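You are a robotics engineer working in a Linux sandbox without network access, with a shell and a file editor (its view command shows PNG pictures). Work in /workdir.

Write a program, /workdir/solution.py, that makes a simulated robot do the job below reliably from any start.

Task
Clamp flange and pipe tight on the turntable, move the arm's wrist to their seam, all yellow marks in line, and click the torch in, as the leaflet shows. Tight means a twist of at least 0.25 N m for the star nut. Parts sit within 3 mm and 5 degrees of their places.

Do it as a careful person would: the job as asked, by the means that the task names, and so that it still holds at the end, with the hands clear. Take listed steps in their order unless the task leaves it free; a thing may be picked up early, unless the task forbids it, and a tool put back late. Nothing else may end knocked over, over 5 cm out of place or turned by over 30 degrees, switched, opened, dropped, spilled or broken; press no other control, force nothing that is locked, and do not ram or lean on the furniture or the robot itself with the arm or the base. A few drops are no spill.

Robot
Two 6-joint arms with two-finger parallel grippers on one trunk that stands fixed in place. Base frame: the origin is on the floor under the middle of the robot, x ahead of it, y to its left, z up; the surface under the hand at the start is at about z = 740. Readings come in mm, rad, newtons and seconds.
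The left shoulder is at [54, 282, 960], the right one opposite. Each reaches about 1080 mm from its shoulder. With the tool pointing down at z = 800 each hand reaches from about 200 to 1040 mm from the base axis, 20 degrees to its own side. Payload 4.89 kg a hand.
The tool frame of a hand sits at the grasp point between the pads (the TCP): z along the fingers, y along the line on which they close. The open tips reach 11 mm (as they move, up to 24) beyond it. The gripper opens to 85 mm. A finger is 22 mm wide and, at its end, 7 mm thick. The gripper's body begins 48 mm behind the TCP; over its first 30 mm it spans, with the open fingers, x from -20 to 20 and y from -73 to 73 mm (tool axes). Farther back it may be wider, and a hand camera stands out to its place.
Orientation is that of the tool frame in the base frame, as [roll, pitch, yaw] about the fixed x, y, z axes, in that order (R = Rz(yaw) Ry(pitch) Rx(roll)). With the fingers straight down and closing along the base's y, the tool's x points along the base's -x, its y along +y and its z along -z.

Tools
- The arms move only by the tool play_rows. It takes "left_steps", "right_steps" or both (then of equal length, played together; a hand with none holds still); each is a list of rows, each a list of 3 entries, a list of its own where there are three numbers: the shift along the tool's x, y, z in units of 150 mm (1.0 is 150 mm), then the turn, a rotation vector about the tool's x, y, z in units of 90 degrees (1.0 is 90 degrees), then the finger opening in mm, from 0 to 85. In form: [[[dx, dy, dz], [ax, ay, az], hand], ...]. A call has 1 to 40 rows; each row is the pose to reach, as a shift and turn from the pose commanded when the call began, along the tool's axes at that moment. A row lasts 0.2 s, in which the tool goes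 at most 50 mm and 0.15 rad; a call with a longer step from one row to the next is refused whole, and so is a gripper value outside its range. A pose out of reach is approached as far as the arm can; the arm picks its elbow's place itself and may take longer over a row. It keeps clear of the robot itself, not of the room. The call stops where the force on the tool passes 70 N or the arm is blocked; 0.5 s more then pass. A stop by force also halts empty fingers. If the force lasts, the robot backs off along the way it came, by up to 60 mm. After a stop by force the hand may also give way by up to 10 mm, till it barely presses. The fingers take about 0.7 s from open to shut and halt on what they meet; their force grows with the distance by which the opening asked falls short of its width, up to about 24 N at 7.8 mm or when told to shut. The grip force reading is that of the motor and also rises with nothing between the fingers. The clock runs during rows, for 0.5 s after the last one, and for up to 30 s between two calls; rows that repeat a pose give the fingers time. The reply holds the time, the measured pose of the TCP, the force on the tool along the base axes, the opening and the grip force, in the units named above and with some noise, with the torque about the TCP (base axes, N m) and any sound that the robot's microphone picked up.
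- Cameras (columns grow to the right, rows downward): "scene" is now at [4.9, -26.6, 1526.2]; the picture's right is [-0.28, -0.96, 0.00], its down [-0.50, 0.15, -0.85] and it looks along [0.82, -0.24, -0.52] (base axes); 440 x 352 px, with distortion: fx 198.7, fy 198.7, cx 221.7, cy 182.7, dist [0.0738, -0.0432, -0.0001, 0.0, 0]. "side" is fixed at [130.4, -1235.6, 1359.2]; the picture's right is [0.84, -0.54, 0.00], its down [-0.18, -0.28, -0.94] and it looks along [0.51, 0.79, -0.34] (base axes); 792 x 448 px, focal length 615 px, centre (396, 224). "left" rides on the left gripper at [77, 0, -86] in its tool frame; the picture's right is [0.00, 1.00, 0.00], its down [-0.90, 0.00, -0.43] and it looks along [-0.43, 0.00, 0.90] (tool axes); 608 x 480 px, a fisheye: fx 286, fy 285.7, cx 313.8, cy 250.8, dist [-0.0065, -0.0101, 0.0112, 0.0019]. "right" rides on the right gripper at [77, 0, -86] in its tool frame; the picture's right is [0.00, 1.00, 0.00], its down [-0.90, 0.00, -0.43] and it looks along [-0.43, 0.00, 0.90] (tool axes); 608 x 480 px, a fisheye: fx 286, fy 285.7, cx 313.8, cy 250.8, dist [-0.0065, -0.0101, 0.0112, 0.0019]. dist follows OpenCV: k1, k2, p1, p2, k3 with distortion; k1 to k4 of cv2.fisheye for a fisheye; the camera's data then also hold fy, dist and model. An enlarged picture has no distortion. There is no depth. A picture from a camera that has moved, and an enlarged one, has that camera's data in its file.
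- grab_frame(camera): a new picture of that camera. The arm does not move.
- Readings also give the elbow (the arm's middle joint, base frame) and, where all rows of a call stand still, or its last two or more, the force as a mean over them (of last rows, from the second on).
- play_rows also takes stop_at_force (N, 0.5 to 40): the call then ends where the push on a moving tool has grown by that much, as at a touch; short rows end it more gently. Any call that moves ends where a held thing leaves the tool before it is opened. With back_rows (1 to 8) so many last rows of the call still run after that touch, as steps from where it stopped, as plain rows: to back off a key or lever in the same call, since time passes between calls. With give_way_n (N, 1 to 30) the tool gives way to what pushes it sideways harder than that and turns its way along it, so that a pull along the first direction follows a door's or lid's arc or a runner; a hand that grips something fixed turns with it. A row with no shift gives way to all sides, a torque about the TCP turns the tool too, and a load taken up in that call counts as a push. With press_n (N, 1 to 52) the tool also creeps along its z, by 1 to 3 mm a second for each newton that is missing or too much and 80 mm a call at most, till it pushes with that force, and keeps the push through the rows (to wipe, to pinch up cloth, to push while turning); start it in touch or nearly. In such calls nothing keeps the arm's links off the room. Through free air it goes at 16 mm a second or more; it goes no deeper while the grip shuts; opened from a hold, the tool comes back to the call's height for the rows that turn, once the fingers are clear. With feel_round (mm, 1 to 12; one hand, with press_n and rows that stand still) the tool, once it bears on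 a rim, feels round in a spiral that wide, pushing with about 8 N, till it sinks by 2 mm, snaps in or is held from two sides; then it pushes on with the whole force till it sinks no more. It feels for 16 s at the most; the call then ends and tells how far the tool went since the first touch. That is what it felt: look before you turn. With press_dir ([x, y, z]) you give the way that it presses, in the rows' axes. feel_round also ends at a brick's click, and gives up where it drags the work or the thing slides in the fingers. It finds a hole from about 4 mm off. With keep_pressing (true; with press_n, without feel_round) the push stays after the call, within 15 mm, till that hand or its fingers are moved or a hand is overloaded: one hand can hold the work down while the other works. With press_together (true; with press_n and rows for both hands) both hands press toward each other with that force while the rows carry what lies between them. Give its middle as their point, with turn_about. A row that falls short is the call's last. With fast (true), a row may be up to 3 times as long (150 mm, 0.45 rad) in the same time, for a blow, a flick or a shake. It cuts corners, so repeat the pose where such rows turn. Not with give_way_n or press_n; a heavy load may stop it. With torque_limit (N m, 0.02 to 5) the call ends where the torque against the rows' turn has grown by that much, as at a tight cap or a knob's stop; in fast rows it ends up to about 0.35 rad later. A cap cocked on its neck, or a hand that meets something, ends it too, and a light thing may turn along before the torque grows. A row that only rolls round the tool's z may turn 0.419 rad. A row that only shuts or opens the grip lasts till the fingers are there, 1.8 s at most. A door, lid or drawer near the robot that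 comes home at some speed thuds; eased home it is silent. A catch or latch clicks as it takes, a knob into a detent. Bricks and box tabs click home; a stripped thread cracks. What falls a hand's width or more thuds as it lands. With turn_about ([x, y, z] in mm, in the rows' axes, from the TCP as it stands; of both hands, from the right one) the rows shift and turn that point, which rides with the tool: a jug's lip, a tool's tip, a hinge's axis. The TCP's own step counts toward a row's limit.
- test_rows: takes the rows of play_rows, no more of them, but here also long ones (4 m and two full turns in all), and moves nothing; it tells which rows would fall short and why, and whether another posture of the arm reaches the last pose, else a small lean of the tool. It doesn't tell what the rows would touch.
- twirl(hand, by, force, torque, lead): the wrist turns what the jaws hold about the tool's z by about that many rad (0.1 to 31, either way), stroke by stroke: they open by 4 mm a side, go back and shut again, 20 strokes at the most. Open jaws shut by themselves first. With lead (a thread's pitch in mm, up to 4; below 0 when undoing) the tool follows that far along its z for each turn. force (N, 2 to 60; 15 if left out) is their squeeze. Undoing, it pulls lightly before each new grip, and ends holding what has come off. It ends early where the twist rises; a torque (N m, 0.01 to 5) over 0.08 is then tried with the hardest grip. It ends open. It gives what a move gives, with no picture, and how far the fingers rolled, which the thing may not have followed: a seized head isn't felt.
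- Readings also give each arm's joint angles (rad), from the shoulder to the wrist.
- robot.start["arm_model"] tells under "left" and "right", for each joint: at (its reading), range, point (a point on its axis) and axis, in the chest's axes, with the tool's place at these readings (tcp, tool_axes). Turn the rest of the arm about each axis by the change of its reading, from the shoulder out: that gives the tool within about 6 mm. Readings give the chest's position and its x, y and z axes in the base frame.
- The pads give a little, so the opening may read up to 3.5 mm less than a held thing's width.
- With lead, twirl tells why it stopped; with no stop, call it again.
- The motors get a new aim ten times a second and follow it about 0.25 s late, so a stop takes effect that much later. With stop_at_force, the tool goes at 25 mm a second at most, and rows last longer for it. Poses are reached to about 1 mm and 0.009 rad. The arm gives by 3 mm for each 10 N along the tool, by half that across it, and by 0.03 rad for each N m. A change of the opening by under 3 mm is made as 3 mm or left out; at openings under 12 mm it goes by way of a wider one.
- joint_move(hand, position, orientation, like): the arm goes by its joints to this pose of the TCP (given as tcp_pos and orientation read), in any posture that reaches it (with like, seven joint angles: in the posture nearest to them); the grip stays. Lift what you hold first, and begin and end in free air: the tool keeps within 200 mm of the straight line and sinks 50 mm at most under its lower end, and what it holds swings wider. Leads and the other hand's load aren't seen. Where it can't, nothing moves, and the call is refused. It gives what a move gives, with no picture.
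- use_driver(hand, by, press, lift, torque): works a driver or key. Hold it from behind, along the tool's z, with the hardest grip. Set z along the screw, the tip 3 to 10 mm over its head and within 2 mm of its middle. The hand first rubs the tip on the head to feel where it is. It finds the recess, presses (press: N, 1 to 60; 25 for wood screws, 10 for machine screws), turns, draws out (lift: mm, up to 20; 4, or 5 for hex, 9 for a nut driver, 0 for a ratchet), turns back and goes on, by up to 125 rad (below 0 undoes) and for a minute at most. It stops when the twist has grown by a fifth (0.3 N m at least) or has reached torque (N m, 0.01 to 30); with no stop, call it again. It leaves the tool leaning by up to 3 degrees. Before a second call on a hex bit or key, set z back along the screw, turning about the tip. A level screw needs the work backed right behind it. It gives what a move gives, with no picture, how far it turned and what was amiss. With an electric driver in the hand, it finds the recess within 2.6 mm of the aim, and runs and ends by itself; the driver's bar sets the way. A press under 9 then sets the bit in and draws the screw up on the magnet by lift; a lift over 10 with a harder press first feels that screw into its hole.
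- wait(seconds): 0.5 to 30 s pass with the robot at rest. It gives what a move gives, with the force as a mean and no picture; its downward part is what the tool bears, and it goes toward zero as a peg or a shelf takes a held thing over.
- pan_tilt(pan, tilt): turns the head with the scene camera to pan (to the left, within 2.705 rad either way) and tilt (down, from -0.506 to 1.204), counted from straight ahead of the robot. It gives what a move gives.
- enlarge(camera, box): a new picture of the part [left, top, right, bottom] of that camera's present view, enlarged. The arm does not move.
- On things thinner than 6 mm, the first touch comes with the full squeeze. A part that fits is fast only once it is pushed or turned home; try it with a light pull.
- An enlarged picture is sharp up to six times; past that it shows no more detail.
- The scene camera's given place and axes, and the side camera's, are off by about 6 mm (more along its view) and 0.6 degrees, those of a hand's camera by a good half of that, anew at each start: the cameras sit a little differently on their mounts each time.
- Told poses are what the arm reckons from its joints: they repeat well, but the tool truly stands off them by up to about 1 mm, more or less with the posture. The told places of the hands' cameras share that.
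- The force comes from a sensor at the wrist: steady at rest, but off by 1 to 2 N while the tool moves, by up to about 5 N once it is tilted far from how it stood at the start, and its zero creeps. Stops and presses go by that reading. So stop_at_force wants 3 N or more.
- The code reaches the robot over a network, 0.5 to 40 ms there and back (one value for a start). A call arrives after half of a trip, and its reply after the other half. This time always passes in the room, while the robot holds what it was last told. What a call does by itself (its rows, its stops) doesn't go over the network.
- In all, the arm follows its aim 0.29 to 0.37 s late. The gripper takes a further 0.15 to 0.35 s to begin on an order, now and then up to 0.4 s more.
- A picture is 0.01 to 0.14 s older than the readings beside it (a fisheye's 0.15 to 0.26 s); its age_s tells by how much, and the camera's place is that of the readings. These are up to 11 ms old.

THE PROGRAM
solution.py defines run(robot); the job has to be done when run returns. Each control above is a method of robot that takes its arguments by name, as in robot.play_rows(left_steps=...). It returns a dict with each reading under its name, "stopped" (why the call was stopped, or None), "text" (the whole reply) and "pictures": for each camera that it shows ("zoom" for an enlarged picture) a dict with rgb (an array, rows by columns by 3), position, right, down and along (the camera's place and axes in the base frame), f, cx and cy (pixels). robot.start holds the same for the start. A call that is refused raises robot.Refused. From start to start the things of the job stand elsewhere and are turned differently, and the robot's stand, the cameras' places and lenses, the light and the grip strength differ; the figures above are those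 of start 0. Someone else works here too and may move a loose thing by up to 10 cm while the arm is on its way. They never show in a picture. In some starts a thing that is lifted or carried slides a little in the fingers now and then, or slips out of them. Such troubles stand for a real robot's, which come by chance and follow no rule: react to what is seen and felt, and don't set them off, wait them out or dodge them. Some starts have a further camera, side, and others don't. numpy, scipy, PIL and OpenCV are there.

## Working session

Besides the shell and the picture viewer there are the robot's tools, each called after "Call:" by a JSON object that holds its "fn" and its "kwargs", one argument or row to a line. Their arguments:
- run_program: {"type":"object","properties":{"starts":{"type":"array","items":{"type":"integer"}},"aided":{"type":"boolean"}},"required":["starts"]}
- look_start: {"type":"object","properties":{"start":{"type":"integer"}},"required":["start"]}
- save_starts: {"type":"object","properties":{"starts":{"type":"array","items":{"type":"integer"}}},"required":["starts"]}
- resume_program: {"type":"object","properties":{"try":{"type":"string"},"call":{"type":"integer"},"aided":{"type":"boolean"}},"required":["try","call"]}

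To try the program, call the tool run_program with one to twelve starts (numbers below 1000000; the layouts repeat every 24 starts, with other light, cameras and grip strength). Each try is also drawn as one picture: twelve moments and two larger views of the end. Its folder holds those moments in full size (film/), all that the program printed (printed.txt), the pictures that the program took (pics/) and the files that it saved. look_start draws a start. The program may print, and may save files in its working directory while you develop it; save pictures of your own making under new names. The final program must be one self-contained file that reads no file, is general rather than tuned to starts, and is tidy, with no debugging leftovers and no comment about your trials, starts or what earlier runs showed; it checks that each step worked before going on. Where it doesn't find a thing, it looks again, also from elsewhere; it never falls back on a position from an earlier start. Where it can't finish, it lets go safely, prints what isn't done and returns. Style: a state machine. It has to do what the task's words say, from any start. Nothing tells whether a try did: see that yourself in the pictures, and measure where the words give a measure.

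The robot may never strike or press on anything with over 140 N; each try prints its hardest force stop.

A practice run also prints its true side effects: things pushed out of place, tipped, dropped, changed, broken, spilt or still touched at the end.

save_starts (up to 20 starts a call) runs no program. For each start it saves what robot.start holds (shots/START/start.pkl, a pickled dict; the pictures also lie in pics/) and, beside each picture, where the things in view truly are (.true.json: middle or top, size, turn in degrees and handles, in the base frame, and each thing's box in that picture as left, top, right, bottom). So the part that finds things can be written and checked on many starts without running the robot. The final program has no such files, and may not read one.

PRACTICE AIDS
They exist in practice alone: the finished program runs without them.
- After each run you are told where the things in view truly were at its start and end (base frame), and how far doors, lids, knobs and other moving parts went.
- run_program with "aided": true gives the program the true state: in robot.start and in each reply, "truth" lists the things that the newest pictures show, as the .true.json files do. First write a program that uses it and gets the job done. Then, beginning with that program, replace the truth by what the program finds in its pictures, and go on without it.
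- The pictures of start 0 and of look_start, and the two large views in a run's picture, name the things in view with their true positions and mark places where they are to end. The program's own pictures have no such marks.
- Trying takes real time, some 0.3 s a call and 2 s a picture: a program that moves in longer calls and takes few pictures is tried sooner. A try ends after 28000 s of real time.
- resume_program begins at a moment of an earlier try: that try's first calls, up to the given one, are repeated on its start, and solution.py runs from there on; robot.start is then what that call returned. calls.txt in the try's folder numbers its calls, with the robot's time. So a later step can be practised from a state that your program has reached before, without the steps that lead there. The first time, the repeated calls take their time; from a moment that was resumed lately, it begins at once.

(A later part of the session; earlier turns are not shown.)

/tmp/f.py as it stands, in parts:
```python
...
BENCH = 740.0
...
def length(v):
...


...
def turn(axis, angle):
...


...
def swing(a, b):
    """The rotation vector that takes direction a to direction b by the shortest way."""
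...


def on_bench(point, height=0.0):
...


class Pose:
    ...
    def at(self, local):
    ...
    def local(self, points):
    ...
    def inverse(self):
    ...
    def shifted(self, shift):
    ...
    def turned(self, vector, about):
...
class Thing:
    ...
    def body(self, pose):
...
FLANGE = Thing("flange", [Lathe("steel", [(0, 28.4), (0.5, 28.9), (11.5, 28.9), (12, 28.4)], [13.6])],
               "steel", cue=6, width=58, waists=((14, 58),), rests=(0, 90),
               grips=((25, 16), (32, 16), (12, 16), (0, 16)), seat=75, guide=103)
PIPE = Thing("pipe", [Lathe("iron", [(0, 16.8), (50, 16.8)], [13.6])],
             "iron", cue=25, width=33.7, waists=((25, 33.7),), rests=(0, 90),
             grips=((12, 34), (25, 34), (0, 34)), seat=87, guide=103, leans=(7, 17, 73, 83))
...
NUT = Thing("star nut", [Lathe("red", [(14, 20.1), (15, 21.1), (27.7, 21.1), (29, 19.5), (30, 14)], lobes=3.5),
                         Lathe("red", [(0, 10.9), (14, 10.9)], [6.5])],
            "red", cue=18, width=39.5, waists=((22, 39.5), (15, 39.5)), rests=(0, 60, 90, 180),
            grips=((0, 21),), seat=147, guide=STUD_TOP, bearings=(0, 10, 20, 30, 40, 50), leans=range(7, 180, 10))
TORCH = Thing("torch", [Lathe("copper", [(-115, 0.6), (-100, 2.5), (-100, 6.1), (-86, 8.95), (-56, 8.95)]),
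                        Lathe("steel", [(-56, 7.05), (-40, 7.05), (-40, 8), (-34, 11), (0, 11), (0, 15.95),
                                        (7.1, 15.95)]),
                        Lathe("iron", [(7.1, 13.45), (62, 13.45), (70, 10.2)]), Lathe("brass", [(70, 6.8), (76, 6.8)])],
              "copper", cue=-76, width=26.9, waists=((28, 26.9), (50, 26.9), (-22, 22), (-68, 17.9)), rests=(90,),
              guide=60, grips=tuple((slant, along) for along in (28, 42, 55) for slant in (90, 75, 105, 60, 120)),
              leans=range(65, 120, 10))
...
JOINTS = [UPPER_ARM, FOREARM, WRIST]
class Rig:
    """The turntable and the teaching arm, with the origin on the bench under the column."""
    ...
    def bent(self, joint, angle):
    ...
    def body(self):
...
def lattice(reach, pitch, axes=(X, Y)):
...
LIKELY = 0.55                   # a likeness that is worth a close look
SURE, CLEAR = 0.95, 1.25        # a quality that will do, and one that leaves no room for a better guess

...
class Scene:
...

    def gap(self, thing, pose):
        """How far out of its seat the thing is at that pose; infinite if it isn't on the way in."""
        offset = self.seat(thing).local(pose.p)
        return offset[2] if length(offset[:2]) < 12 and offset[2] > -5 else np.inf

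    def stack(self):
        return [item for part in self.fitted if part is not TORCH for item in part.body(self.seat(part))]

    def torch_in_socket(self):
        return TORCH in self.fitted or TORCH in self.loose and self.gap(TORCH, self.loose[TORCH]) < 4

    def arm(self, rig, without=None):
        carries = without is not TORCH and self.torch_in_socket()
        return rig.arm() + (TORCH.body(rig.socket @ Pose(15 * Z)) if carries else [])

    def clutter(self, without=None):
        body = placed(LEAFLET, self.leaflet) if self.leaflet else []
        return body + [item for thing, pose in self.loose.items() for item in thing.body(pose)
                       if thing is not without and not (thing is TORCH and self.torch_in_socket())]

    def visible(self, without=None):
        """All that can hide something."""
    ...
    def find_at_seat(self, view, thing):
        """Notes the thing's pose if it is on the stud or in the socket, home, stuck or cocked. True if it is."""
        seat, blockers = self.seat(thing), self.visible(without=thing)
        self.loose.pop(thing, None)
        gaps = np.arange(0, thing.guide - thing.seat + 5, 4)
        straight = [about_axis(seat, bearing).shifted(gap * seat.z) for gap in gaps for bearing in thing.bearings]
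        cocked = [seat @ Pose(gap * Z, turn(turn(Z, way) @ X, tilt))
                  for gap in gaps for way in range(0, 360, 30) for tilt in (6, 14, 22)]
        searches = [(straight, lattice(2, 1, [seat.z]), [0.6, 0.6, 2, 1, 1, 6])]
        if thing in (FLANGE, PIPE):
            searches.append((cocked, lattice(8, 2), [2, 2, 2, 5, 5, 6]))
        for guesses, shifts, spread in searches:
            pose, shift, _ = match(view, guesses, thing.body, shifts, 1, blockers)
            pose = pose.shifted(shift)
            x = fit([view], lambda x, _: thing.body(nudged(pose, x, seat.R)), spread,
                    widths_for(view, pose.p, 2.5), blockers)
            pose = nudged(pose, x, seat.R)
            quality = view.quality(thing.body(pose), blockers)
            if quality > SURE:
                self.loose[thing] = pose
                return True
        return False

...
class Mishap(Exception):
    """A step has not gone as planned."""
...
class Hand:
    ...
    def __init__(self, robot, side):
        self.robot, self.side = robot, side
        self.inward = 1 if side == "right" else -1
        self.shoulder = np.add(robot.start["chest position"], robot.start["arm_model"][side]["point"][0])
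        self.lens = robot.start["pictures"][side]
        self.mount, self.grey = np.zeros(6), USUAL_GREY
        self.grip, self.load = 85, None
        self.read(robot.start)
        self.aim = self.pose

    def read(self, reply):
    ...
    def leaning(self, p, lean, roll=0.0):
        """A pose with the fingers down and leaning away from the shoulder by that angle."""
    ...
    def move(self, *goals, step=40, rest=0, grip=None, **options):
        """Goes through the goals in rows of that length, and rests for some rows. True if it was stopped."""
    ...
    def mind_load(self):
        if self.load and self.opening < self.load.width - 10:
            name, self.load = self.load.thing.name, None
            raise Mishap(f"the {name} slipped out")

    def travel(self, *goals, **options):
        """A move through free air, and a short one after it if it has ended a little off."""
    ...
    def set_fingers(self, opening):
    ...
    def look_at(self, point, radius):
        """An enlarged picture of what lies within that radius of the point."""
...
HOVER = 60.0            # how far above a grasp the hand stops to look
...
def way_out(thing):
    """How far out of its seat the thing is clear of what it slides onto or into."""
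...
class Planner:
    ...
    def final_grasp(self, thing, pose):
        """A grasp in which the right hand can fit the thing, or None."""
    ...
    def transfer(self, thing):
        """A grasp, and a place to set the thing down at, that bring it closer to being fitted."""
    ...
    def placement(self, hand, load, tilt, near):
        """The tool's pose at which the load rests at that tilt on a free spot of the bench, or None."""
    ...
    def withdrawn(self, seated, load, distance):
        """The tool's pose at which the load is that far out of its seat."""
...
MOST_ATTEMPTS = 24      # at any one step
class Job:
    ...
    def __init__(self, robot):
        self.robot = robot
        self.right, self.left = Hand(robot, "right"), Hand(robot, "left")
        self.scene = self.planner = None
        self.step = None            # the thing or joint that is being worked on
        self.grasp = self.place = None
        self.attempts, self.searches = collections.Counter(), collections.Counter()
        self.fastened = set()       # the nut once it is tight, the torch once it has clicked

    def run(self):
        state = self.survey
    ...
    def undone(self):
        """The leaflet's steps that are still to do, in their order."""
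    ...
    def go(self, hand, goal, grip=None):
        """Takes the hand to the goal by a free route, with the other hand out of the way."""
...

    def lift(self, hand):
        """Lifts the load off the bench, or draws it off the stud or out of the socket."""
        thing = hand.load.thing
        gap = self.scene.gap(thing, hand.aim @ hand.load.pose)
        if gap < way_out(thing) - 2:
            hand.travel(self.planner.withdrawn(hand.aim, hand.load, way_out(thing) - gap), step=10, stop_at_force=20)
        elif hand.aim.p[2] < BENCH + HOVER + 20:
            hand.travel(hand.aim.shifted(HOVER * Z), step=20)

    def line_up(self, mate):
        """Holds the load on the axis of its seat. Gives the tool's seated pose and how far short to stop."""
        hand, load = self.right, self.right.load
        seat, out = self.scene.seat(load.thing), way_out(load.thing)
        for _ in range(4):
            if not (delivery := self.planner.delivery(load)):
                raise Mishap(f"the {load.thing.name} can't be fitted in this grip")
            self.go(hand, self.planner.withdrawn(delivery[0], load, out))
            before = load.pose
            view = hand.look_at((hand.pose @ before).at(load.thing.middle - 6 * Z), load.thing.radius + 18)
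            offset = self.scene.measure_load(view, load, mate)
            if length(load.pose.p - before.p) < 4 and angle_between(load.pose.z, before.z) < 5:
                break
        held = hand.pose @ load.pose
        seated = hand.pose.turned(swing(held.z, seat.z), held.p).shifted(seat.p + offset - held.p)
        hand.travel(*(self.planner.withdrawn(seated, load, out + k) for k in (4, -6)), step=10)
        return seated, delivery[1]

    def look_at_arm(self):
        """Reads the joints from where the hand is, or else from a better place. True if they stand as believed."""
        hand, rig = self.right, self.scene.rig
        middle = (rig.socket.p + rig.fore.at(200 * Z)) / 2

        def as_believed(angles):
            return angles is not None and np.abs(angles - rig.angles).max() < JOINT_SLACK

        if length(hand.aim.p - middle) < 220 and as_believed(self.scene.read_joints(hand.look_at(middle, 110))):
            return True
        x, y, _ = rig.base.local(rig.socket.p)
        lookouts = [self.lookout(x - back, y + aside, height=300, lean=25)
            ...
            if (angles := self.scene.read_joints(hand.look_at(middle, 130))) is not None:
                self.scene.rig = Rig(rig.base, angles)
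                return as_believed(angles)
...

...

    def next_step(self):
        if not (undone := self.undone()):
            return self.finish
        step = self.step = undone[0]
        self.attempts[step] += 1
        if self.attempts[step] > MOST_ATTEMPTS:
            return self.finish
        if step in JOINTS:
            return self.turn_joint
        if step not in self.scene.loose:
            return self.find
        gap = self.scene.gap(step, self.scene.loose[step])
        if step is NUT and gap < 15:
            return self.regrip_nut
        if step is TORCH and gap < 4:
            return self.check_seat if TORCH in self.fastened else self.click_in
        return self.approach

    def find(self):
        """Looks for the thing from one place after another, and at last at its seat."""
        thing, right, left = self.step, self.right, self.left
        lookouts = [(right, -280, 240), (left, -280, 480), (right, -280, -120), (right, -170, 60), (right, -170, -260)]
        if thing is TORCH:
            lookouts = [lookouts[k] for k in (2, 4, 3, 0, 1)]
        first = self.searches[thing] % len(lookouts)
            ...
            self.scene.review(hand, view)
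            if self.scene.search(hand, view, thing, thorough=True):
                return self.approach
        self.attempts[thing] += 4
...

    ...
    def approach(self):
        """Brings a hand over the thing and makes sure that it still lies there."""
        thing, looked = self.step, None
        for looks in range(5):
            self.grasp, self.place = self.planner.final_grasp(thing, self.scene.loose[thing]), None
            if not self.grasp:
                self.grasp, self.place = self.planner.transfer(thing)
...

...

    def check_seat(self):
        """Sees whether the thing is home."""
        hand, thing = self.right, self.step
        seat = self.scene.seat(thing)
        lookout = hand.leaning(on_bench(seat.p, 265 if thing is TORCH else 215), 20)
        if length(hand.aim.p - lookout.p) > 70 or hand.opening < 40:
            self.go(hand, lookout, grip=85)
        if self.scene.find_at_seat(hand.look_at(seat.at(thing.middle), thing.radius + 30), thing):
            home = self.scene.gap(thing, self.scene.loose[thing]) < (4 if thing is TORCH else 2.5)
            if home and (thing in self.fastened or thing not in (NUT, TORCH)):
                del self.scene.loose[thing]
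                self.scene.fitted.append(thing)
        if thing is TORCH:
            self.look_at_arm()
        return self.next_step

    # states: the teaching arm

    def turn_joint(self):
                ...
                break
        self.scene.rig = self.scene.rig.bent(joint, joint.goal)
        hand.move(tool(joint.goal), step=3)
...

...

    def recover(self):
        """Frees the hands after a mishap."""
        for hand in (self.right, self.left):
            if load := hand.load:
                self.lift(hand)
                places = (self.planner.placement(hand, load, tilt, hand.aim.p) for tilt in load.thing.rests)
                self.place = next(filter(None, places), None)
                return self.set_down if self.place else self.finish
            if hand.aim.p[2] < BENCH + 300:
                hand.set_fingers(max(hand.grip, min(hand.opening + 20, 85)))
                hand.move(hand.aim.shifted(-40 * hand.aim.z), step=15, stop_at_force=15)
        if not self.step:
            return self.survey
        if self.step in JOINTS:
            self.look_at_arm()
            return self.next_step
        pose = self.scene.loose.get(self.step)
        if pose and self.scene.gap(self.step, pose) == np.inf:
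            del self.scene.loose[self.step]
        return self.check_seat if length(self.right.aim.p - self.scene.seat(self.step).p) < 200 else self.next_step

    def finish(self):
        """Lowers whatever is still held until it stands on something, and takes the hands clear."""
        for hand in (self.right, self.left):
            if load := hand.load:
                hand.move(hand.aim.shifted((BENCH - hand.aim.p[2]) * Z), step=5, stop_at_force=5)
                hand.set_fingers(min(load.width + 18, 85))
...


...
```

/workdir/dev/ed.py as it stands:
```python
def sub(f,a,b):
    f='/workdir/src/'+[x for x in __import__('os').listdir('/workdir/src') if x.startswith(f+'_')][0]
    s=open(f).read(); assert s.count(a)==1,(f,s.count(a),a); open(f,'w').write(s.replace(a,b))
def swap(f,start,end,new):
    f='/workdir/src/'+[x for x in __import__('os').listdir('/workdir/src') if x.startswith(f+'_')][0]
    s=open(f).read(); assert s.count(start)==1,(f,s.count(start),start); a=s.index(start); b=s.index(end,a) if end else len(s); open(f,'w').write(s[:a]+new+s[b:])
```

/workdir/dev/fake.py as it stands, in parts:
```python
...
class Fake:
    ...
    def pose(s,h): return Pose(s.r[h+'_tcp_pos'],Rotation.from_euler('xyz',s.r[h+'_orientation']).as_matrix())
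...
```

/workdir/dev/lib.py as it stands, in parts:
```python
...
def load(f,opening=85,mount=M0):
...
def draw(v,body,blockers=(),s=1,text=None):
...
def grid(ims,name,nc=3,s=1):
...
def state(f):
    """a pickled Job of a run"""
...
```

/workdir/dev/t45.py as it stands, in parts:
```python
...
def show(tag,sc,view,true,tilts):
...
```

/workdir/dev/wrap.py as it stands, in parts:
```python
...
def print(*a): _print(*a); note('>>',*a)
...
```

View /workdir/my/show.png

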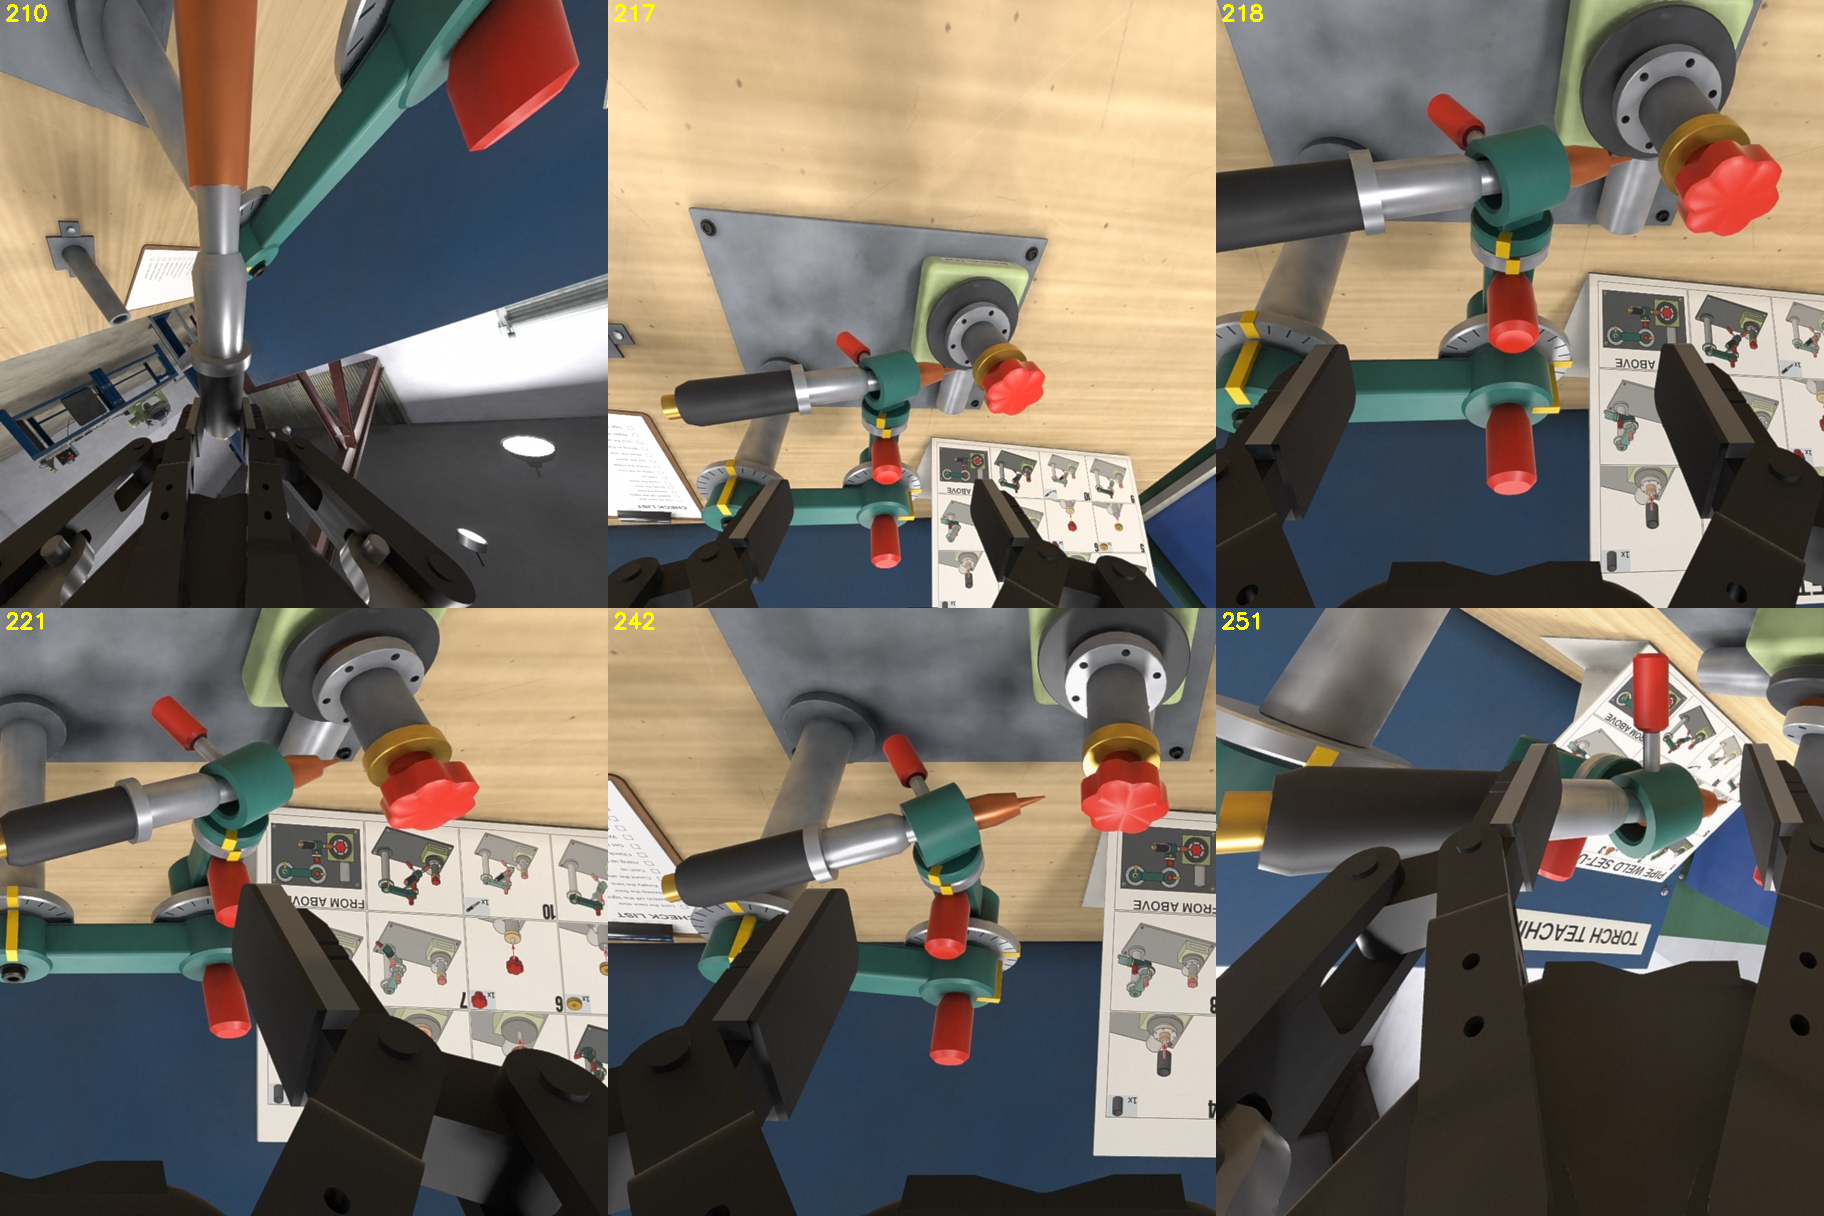

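```bash
cd /workdir && cat dev/drop.py | head -40; python - <<'E'
exec(open('dev/ed.py').read())
sub('b','guide=60, grips','guide=100, grips')
swap('d','    def gap(self, thing, pose):','    def stack','''    def gap(self, thing, pose):
        """How far out of its seat the thing is at that pose; infinite if it isn't on the way in."""
        offset = self.seat(thing).local(pose.p)
        aside = length(pose.local(self.rig.socket.p)[:2] if thing is TORCH else offset[:2])
        return offset[2] if aside < 12 and offset[2] > -5 else np.inf

    def torch_gap(self):
        """How far out of its seat the torch is; infinite if it isn't known to be in the socket."""
        if TORCH in self.loose:
            return self.gap(TORCH, self.loose[TORCH])
        return 0 if TORCH in self.fitted else np.inf

    def set_joints(self, angles):
        """Notes new angles of the teaching arm, which takes along a torch that is in its socket."""
        rig = Rig(self.rig.base, angles)
        if TORCH in self.loose and self.torch_gap() < np.inf:
            self.loose[TORCH] = rig.socket @ self.rig.socket.inverse() @ self.loose[TORCH]
        self.rig = rig

''')
sub('d','''    def torch_in_socket(self):
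        return TORCH in self.fitted or TORCH in self.loose and self.gap(TORCH, self.loose[TORCH]) < 4

''','')
sub('d','without is not TORCH and self.torch_in_socket()','without is not TORCH and self.torch_gap() < TORCH_IN')
sub('d','not (thing is TORCH and self.torch_in_socket())','not (thing is TORCH and self.torch_gap() < TORCH_IN)')
sub('d','''SURE, CLEAR = 0.95, 1.25 ''','''TORCH_IN = 4.0                  # within how many mm of its seat the torch is ready to be clicked in
SURE, CLEAR = 0.95, 1.25 ''')
swap('d','        cocked = [seat @','        for guesses, shifts, spread in searches','''        searches = [(straight, lattice(2, 1, [seat.z]), [0.6, 0.6, 2, 1, 1, 6])]
        if thing in (FLANGE, PIPE):
            cocked = [seat @ Pose(gap * Z, turn(turn(Z, way) @ X, tilt))
                      for gap in gaps for way in range(0, 360, 30) for tilt in (6, 14, 22)]
            searches.append((cocked, lattice(8, 2), [2, 2, 2, 5, 5, 6]))
        if thing is TORCH:
            sagging = [seat.shifted(gap * seat.z).turned(-sag * seat.x, self.rig.socket.p)
                       for gap in gaps for sag in range(3, 50, 3)]
            searches.append((sagging, lattice(4, 2, (seat.x, seat.y)), [2, 2, 2, 2, 3, 6]))
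''')
# hand: where a load was when it slipped
sub('e','self.grip, self.load = 85, None','self.grip, self.load = 85, None\n        self.slipped_at = None      # the pose of the last load when it left the fingers')
sub('e','''            name, self.load = self.load.thing.name, None
            raise Mishap(f"the {name} slipped out")''','''            load, self.load = self.load, None
            self.slipped_at = self.pose @ load.pose
            raise Mishap(f"the {load.thing.name} slipped out")''')
# job
sub('g','''        self.fastened = set()       # the nut once it is tight, the torch once it has clicked
''','''        self.fastened = set()       # the nut once it is tight, the torch once it has clicked
        self.arm_in_doubt = False   # whether a mishap may have moved the teaching arm
''')
swap('g','    def lift(self, hand):','    def line_up','''    def lift(self, hand):
        """Lifts the load off the bench, or draws it off the stud or out of the socket."""
        thing, held, tool = hand.load.thing, hand.aim @ hand.load.pose, hand.aim
        rest = way_out(thing) - self.scene.gap(thing, held)
        if rest > 2:
            if thing is TORCH:
                socket = self.scene.rig.socket
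                tool = tool.shifted(held.R @ (held.local(socket.p) * [1, 1, 0])).turned(swing(held.z, socket.z), socket.p)
            hand.travel(tool, self.planner.withdrawn(tool, hand.load, rest), step=10, stop_at_force=20)
        elif tool.p[2] < BENCH + HOVER + 20:
            hand.travel(tool.shifted(HOVER * Z), step=20)

''')
sub('g','self.scene.rig = Rig(rig.base, angles)','self.scene.set_joints(angles)')
sub('g','self.scene.rig = self.scene.rig.bent(joint, joint.goal)','self.scene.set_joints(self.scene.rig.bent(joint, joint.goal).angles)')
swap('g','    def next_step(self):','    def find(self)','''    def next_step(self):
        """Picks the leaflet's next step. A torch that is lost or stuck in the socket is seen to before any joint."""
        scene = self.scene
        if self.arm_in_doubt:
            self.look_at_arm()
        if not (undone := self.undone()):
            return self.finish
        lost = self.attempts[TORCH] and TORCH in undone and TORCH not in scene.loose
        step = self.step = TORCH if lost or TORCH_IN <= scene.torch_gap() < np.inf else undone[0]
        self.attempts[step] += 1
        if self.attempts[step] > MOST_ATTEMPTS:
            return self.finish
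        if step in JOINTS:
            return self.turn_joint
        if step not in scene.loose:
            return self.find
        gap = scene.gap(step, scene.loose[step])
        if step is NUT and gap < 15:
            return self.regrip_nut
        if step is TORCH and gap < TORCH_IN:
            return self.check_seat if TORCH in self.fastened else self.click_in
        return self.approach

''')
sub('g','''thorough=True):
                return self.approach''','''thorough=True):
                return self.next_step''')
sub('g','''            self.grasp, self.place = self.planner.final_grasp(thing, self.scene.loose[thing]), None
''','''            self.grasp, self.place = due and self.planner.final_grasp(thing, self.scene.loose[thing]), None
''')
sub('g','''        thing, looked = self.step, None
''','''        thing, looked = self.step, None
        due = thing is self.undone()[0]
''')
sub('g','''        hand, rig = self.right, self.scene.rig
        middle =''','''        hand, rig, self.arm_in_doubt = self.right, self.scene.rig, False
        middle =''')
swap('g','    def check_seat(self):','    # states: the teaching arm','''    def check_seat(self):
        """Sees whether the thing is home."""
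        hand, thing = self.right, self.step
        if thing is TORCH:
            self.look_at_arm()
        seat = self.scene.seat(thing)
        lookout = hand.leaning(on_bench(seat.p, 265 if thing is TORCH else 215), 20)
        if length(hand.aim.p - lookout.p) > 70 or hand.opening < 40:
            self.go(hand, lookout, grip=85)
        if self.scene.find_at_seat(hand.look_at(seat.at(thing.middle), thing.radius + 30), thing):
            home = self.scene.gap(thing, self.scene.loose[thing]) < (TORCH_IN if thing is TORCH else 2.5)
            if home and (thing in self.fastened or thing not in (NUT, TORCH)):
                del self.scene.loose[thing]
                self.scene.fitted.append(thing)
        return self.next_step

''')
swap('g','    def recover(self):','    def finish','''    def recover(self):
        """Frees the hands after a mishap."""
        scene, step = self.scene, self.step
        self.arm_in_doubt = step in (*JOINTS, TORCH)
        for hand in (self.right, self.left):
            if load := hand.load:
                self.lift(hand)
                places = (self.planner.placement(hand, load, tilt, hand.aim.p) for tilt in load.thing.rests)
                self.place = next(filter(None, places), None)
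                return self.set_down if self.place else self.finish
            if hand.slipped_at and step is TORCH:
                scene.loose[TORCH] = hand.slipped_at
            hand.slipped_at = None
            if hand.aim.p[2] < BENCH + 320:
                hand.set_fingers(max(hand.grip, min(hand.opening + 20, 85)))
                hand.move(hand.aim.shifted(-40 * hand.aim.z), step=15, stop_at_force=15)
        if not step:
            return self.survey
        if step in JOINTS:
            return self.next_step
        if step in scene.loose and scene.gap(step, scene.loose[step]) == np.inf:
            del scene.loose[step]
        near = length(self.right.aim.p - scene.seat(step).p) < way_out(step) + 150
        return self.check_seat if near else self.next_step

''')
E
python dev/final.py /tmp/f.py
cat > dev/t65.py <<'E'
exec(open('/workdir/dev/lib.py').read())
import time
job=state('runs/033_start121/s221_next_step.pkl'); S=job.scene; print(S.rig.angles); ims=[]
for n in (217,218,221):
    v=load(f'runs/033_start121/v{n}.pkl'); t=time.time(); print(S.find_at_seat(v,TORCH),S.torch_gap(),time.time()-t)
    ims.append(draw(v,TORCH.body(S.loose[TORCH]),S.visible(TORCH)))
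grid(ims,'my/show.png',3)
g,pl=job.planner.transfer(TORCH); print(g.pose.p,g.pose.z,pl.p,pl.z)
E
python dev/t65.py
```

```text
# ---- development: lets each thing fall once on its way, to practise picking it up again
import random
DROPPED=collections.Counter(); RNG=random.Random(); DROPS=1; WHICH=None
_play=Hand.play
def _dropping(self,poses,**o):
    if not DROPPED: RNG.seed(repr(self.robot.start['right_tcp_pos'])+SALT); DROPPED[None]=1
    t=self.load and self.load.thing
    if t and DROPPED[t]<DROPS and (WHICH is None or t.name in WHICH) and not o and len(poses)>=4 and length((poses[-1].p-self.aim.p)[:2])>60:
        n=len(poses); k=RNG.randint(1,max(n-4,1)); DROPPED[t]+=1; note('DROP',t.name,'row',k,'of',n,poses[k].p-740*Z)
        steps=[self.aim.inverse()@p for p in poses[:k+3]]
        rows=[[(s.p/150).tolist(),(Rotation.from_matrix(s.R).as_rotvec(degrees=True)/90).tolist(),0. if i<k else min(self.load.width+22,85.)] for i,s in enumerate(steps)]
        self.read(self.robot.play_rows(**{self.side+'_steps':rows})); self.aim=self.pose
        return _play(self,[self.aim])
    return _play(self,poses,**o)
Hand.play=_dropping
SALT='c'
long 1472 122 tool = tool.shifted(held.R @ (held.local(socket.p) * [1, 1, 0])).turne
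used once __matmul__ 67
unused in edges {'eye'}
1812 lines
[-0. 90. 60.]
at seat torch 0.61 [ 0.25  0.31 46.65] [0.004, -0.865, 0.502]
at seat torch 1.36 [ 0.21 13.79 40.92] [-0.007, -0.959, 0.284]
True 40.917504984705246 2.7501161098480225
at seat torch 0.57 [ 0.2   0.21 54.58] [0.008, -0.861, 0.509]
at seat torch 1.44 [-0.2  14.27 40.69] [-0.007, -0.959, 0.283]
True 40.69349566993283 2.5496551990509033
at seat torch 0.56 [-0.09  0.06 56.65] [-0.01, -0.858, 0.514]
at seat torch 1.39 [-2.98 15.56 38.71] [0.001, -0.959, 0.282]
True 38.70796256861475 2.6511096954345703
[ 822.48 -298.7   931.31] [ 0.   -0.28 -0.96] [ 674.48 -237.77  765.39] [-0. -0. -1.]
```

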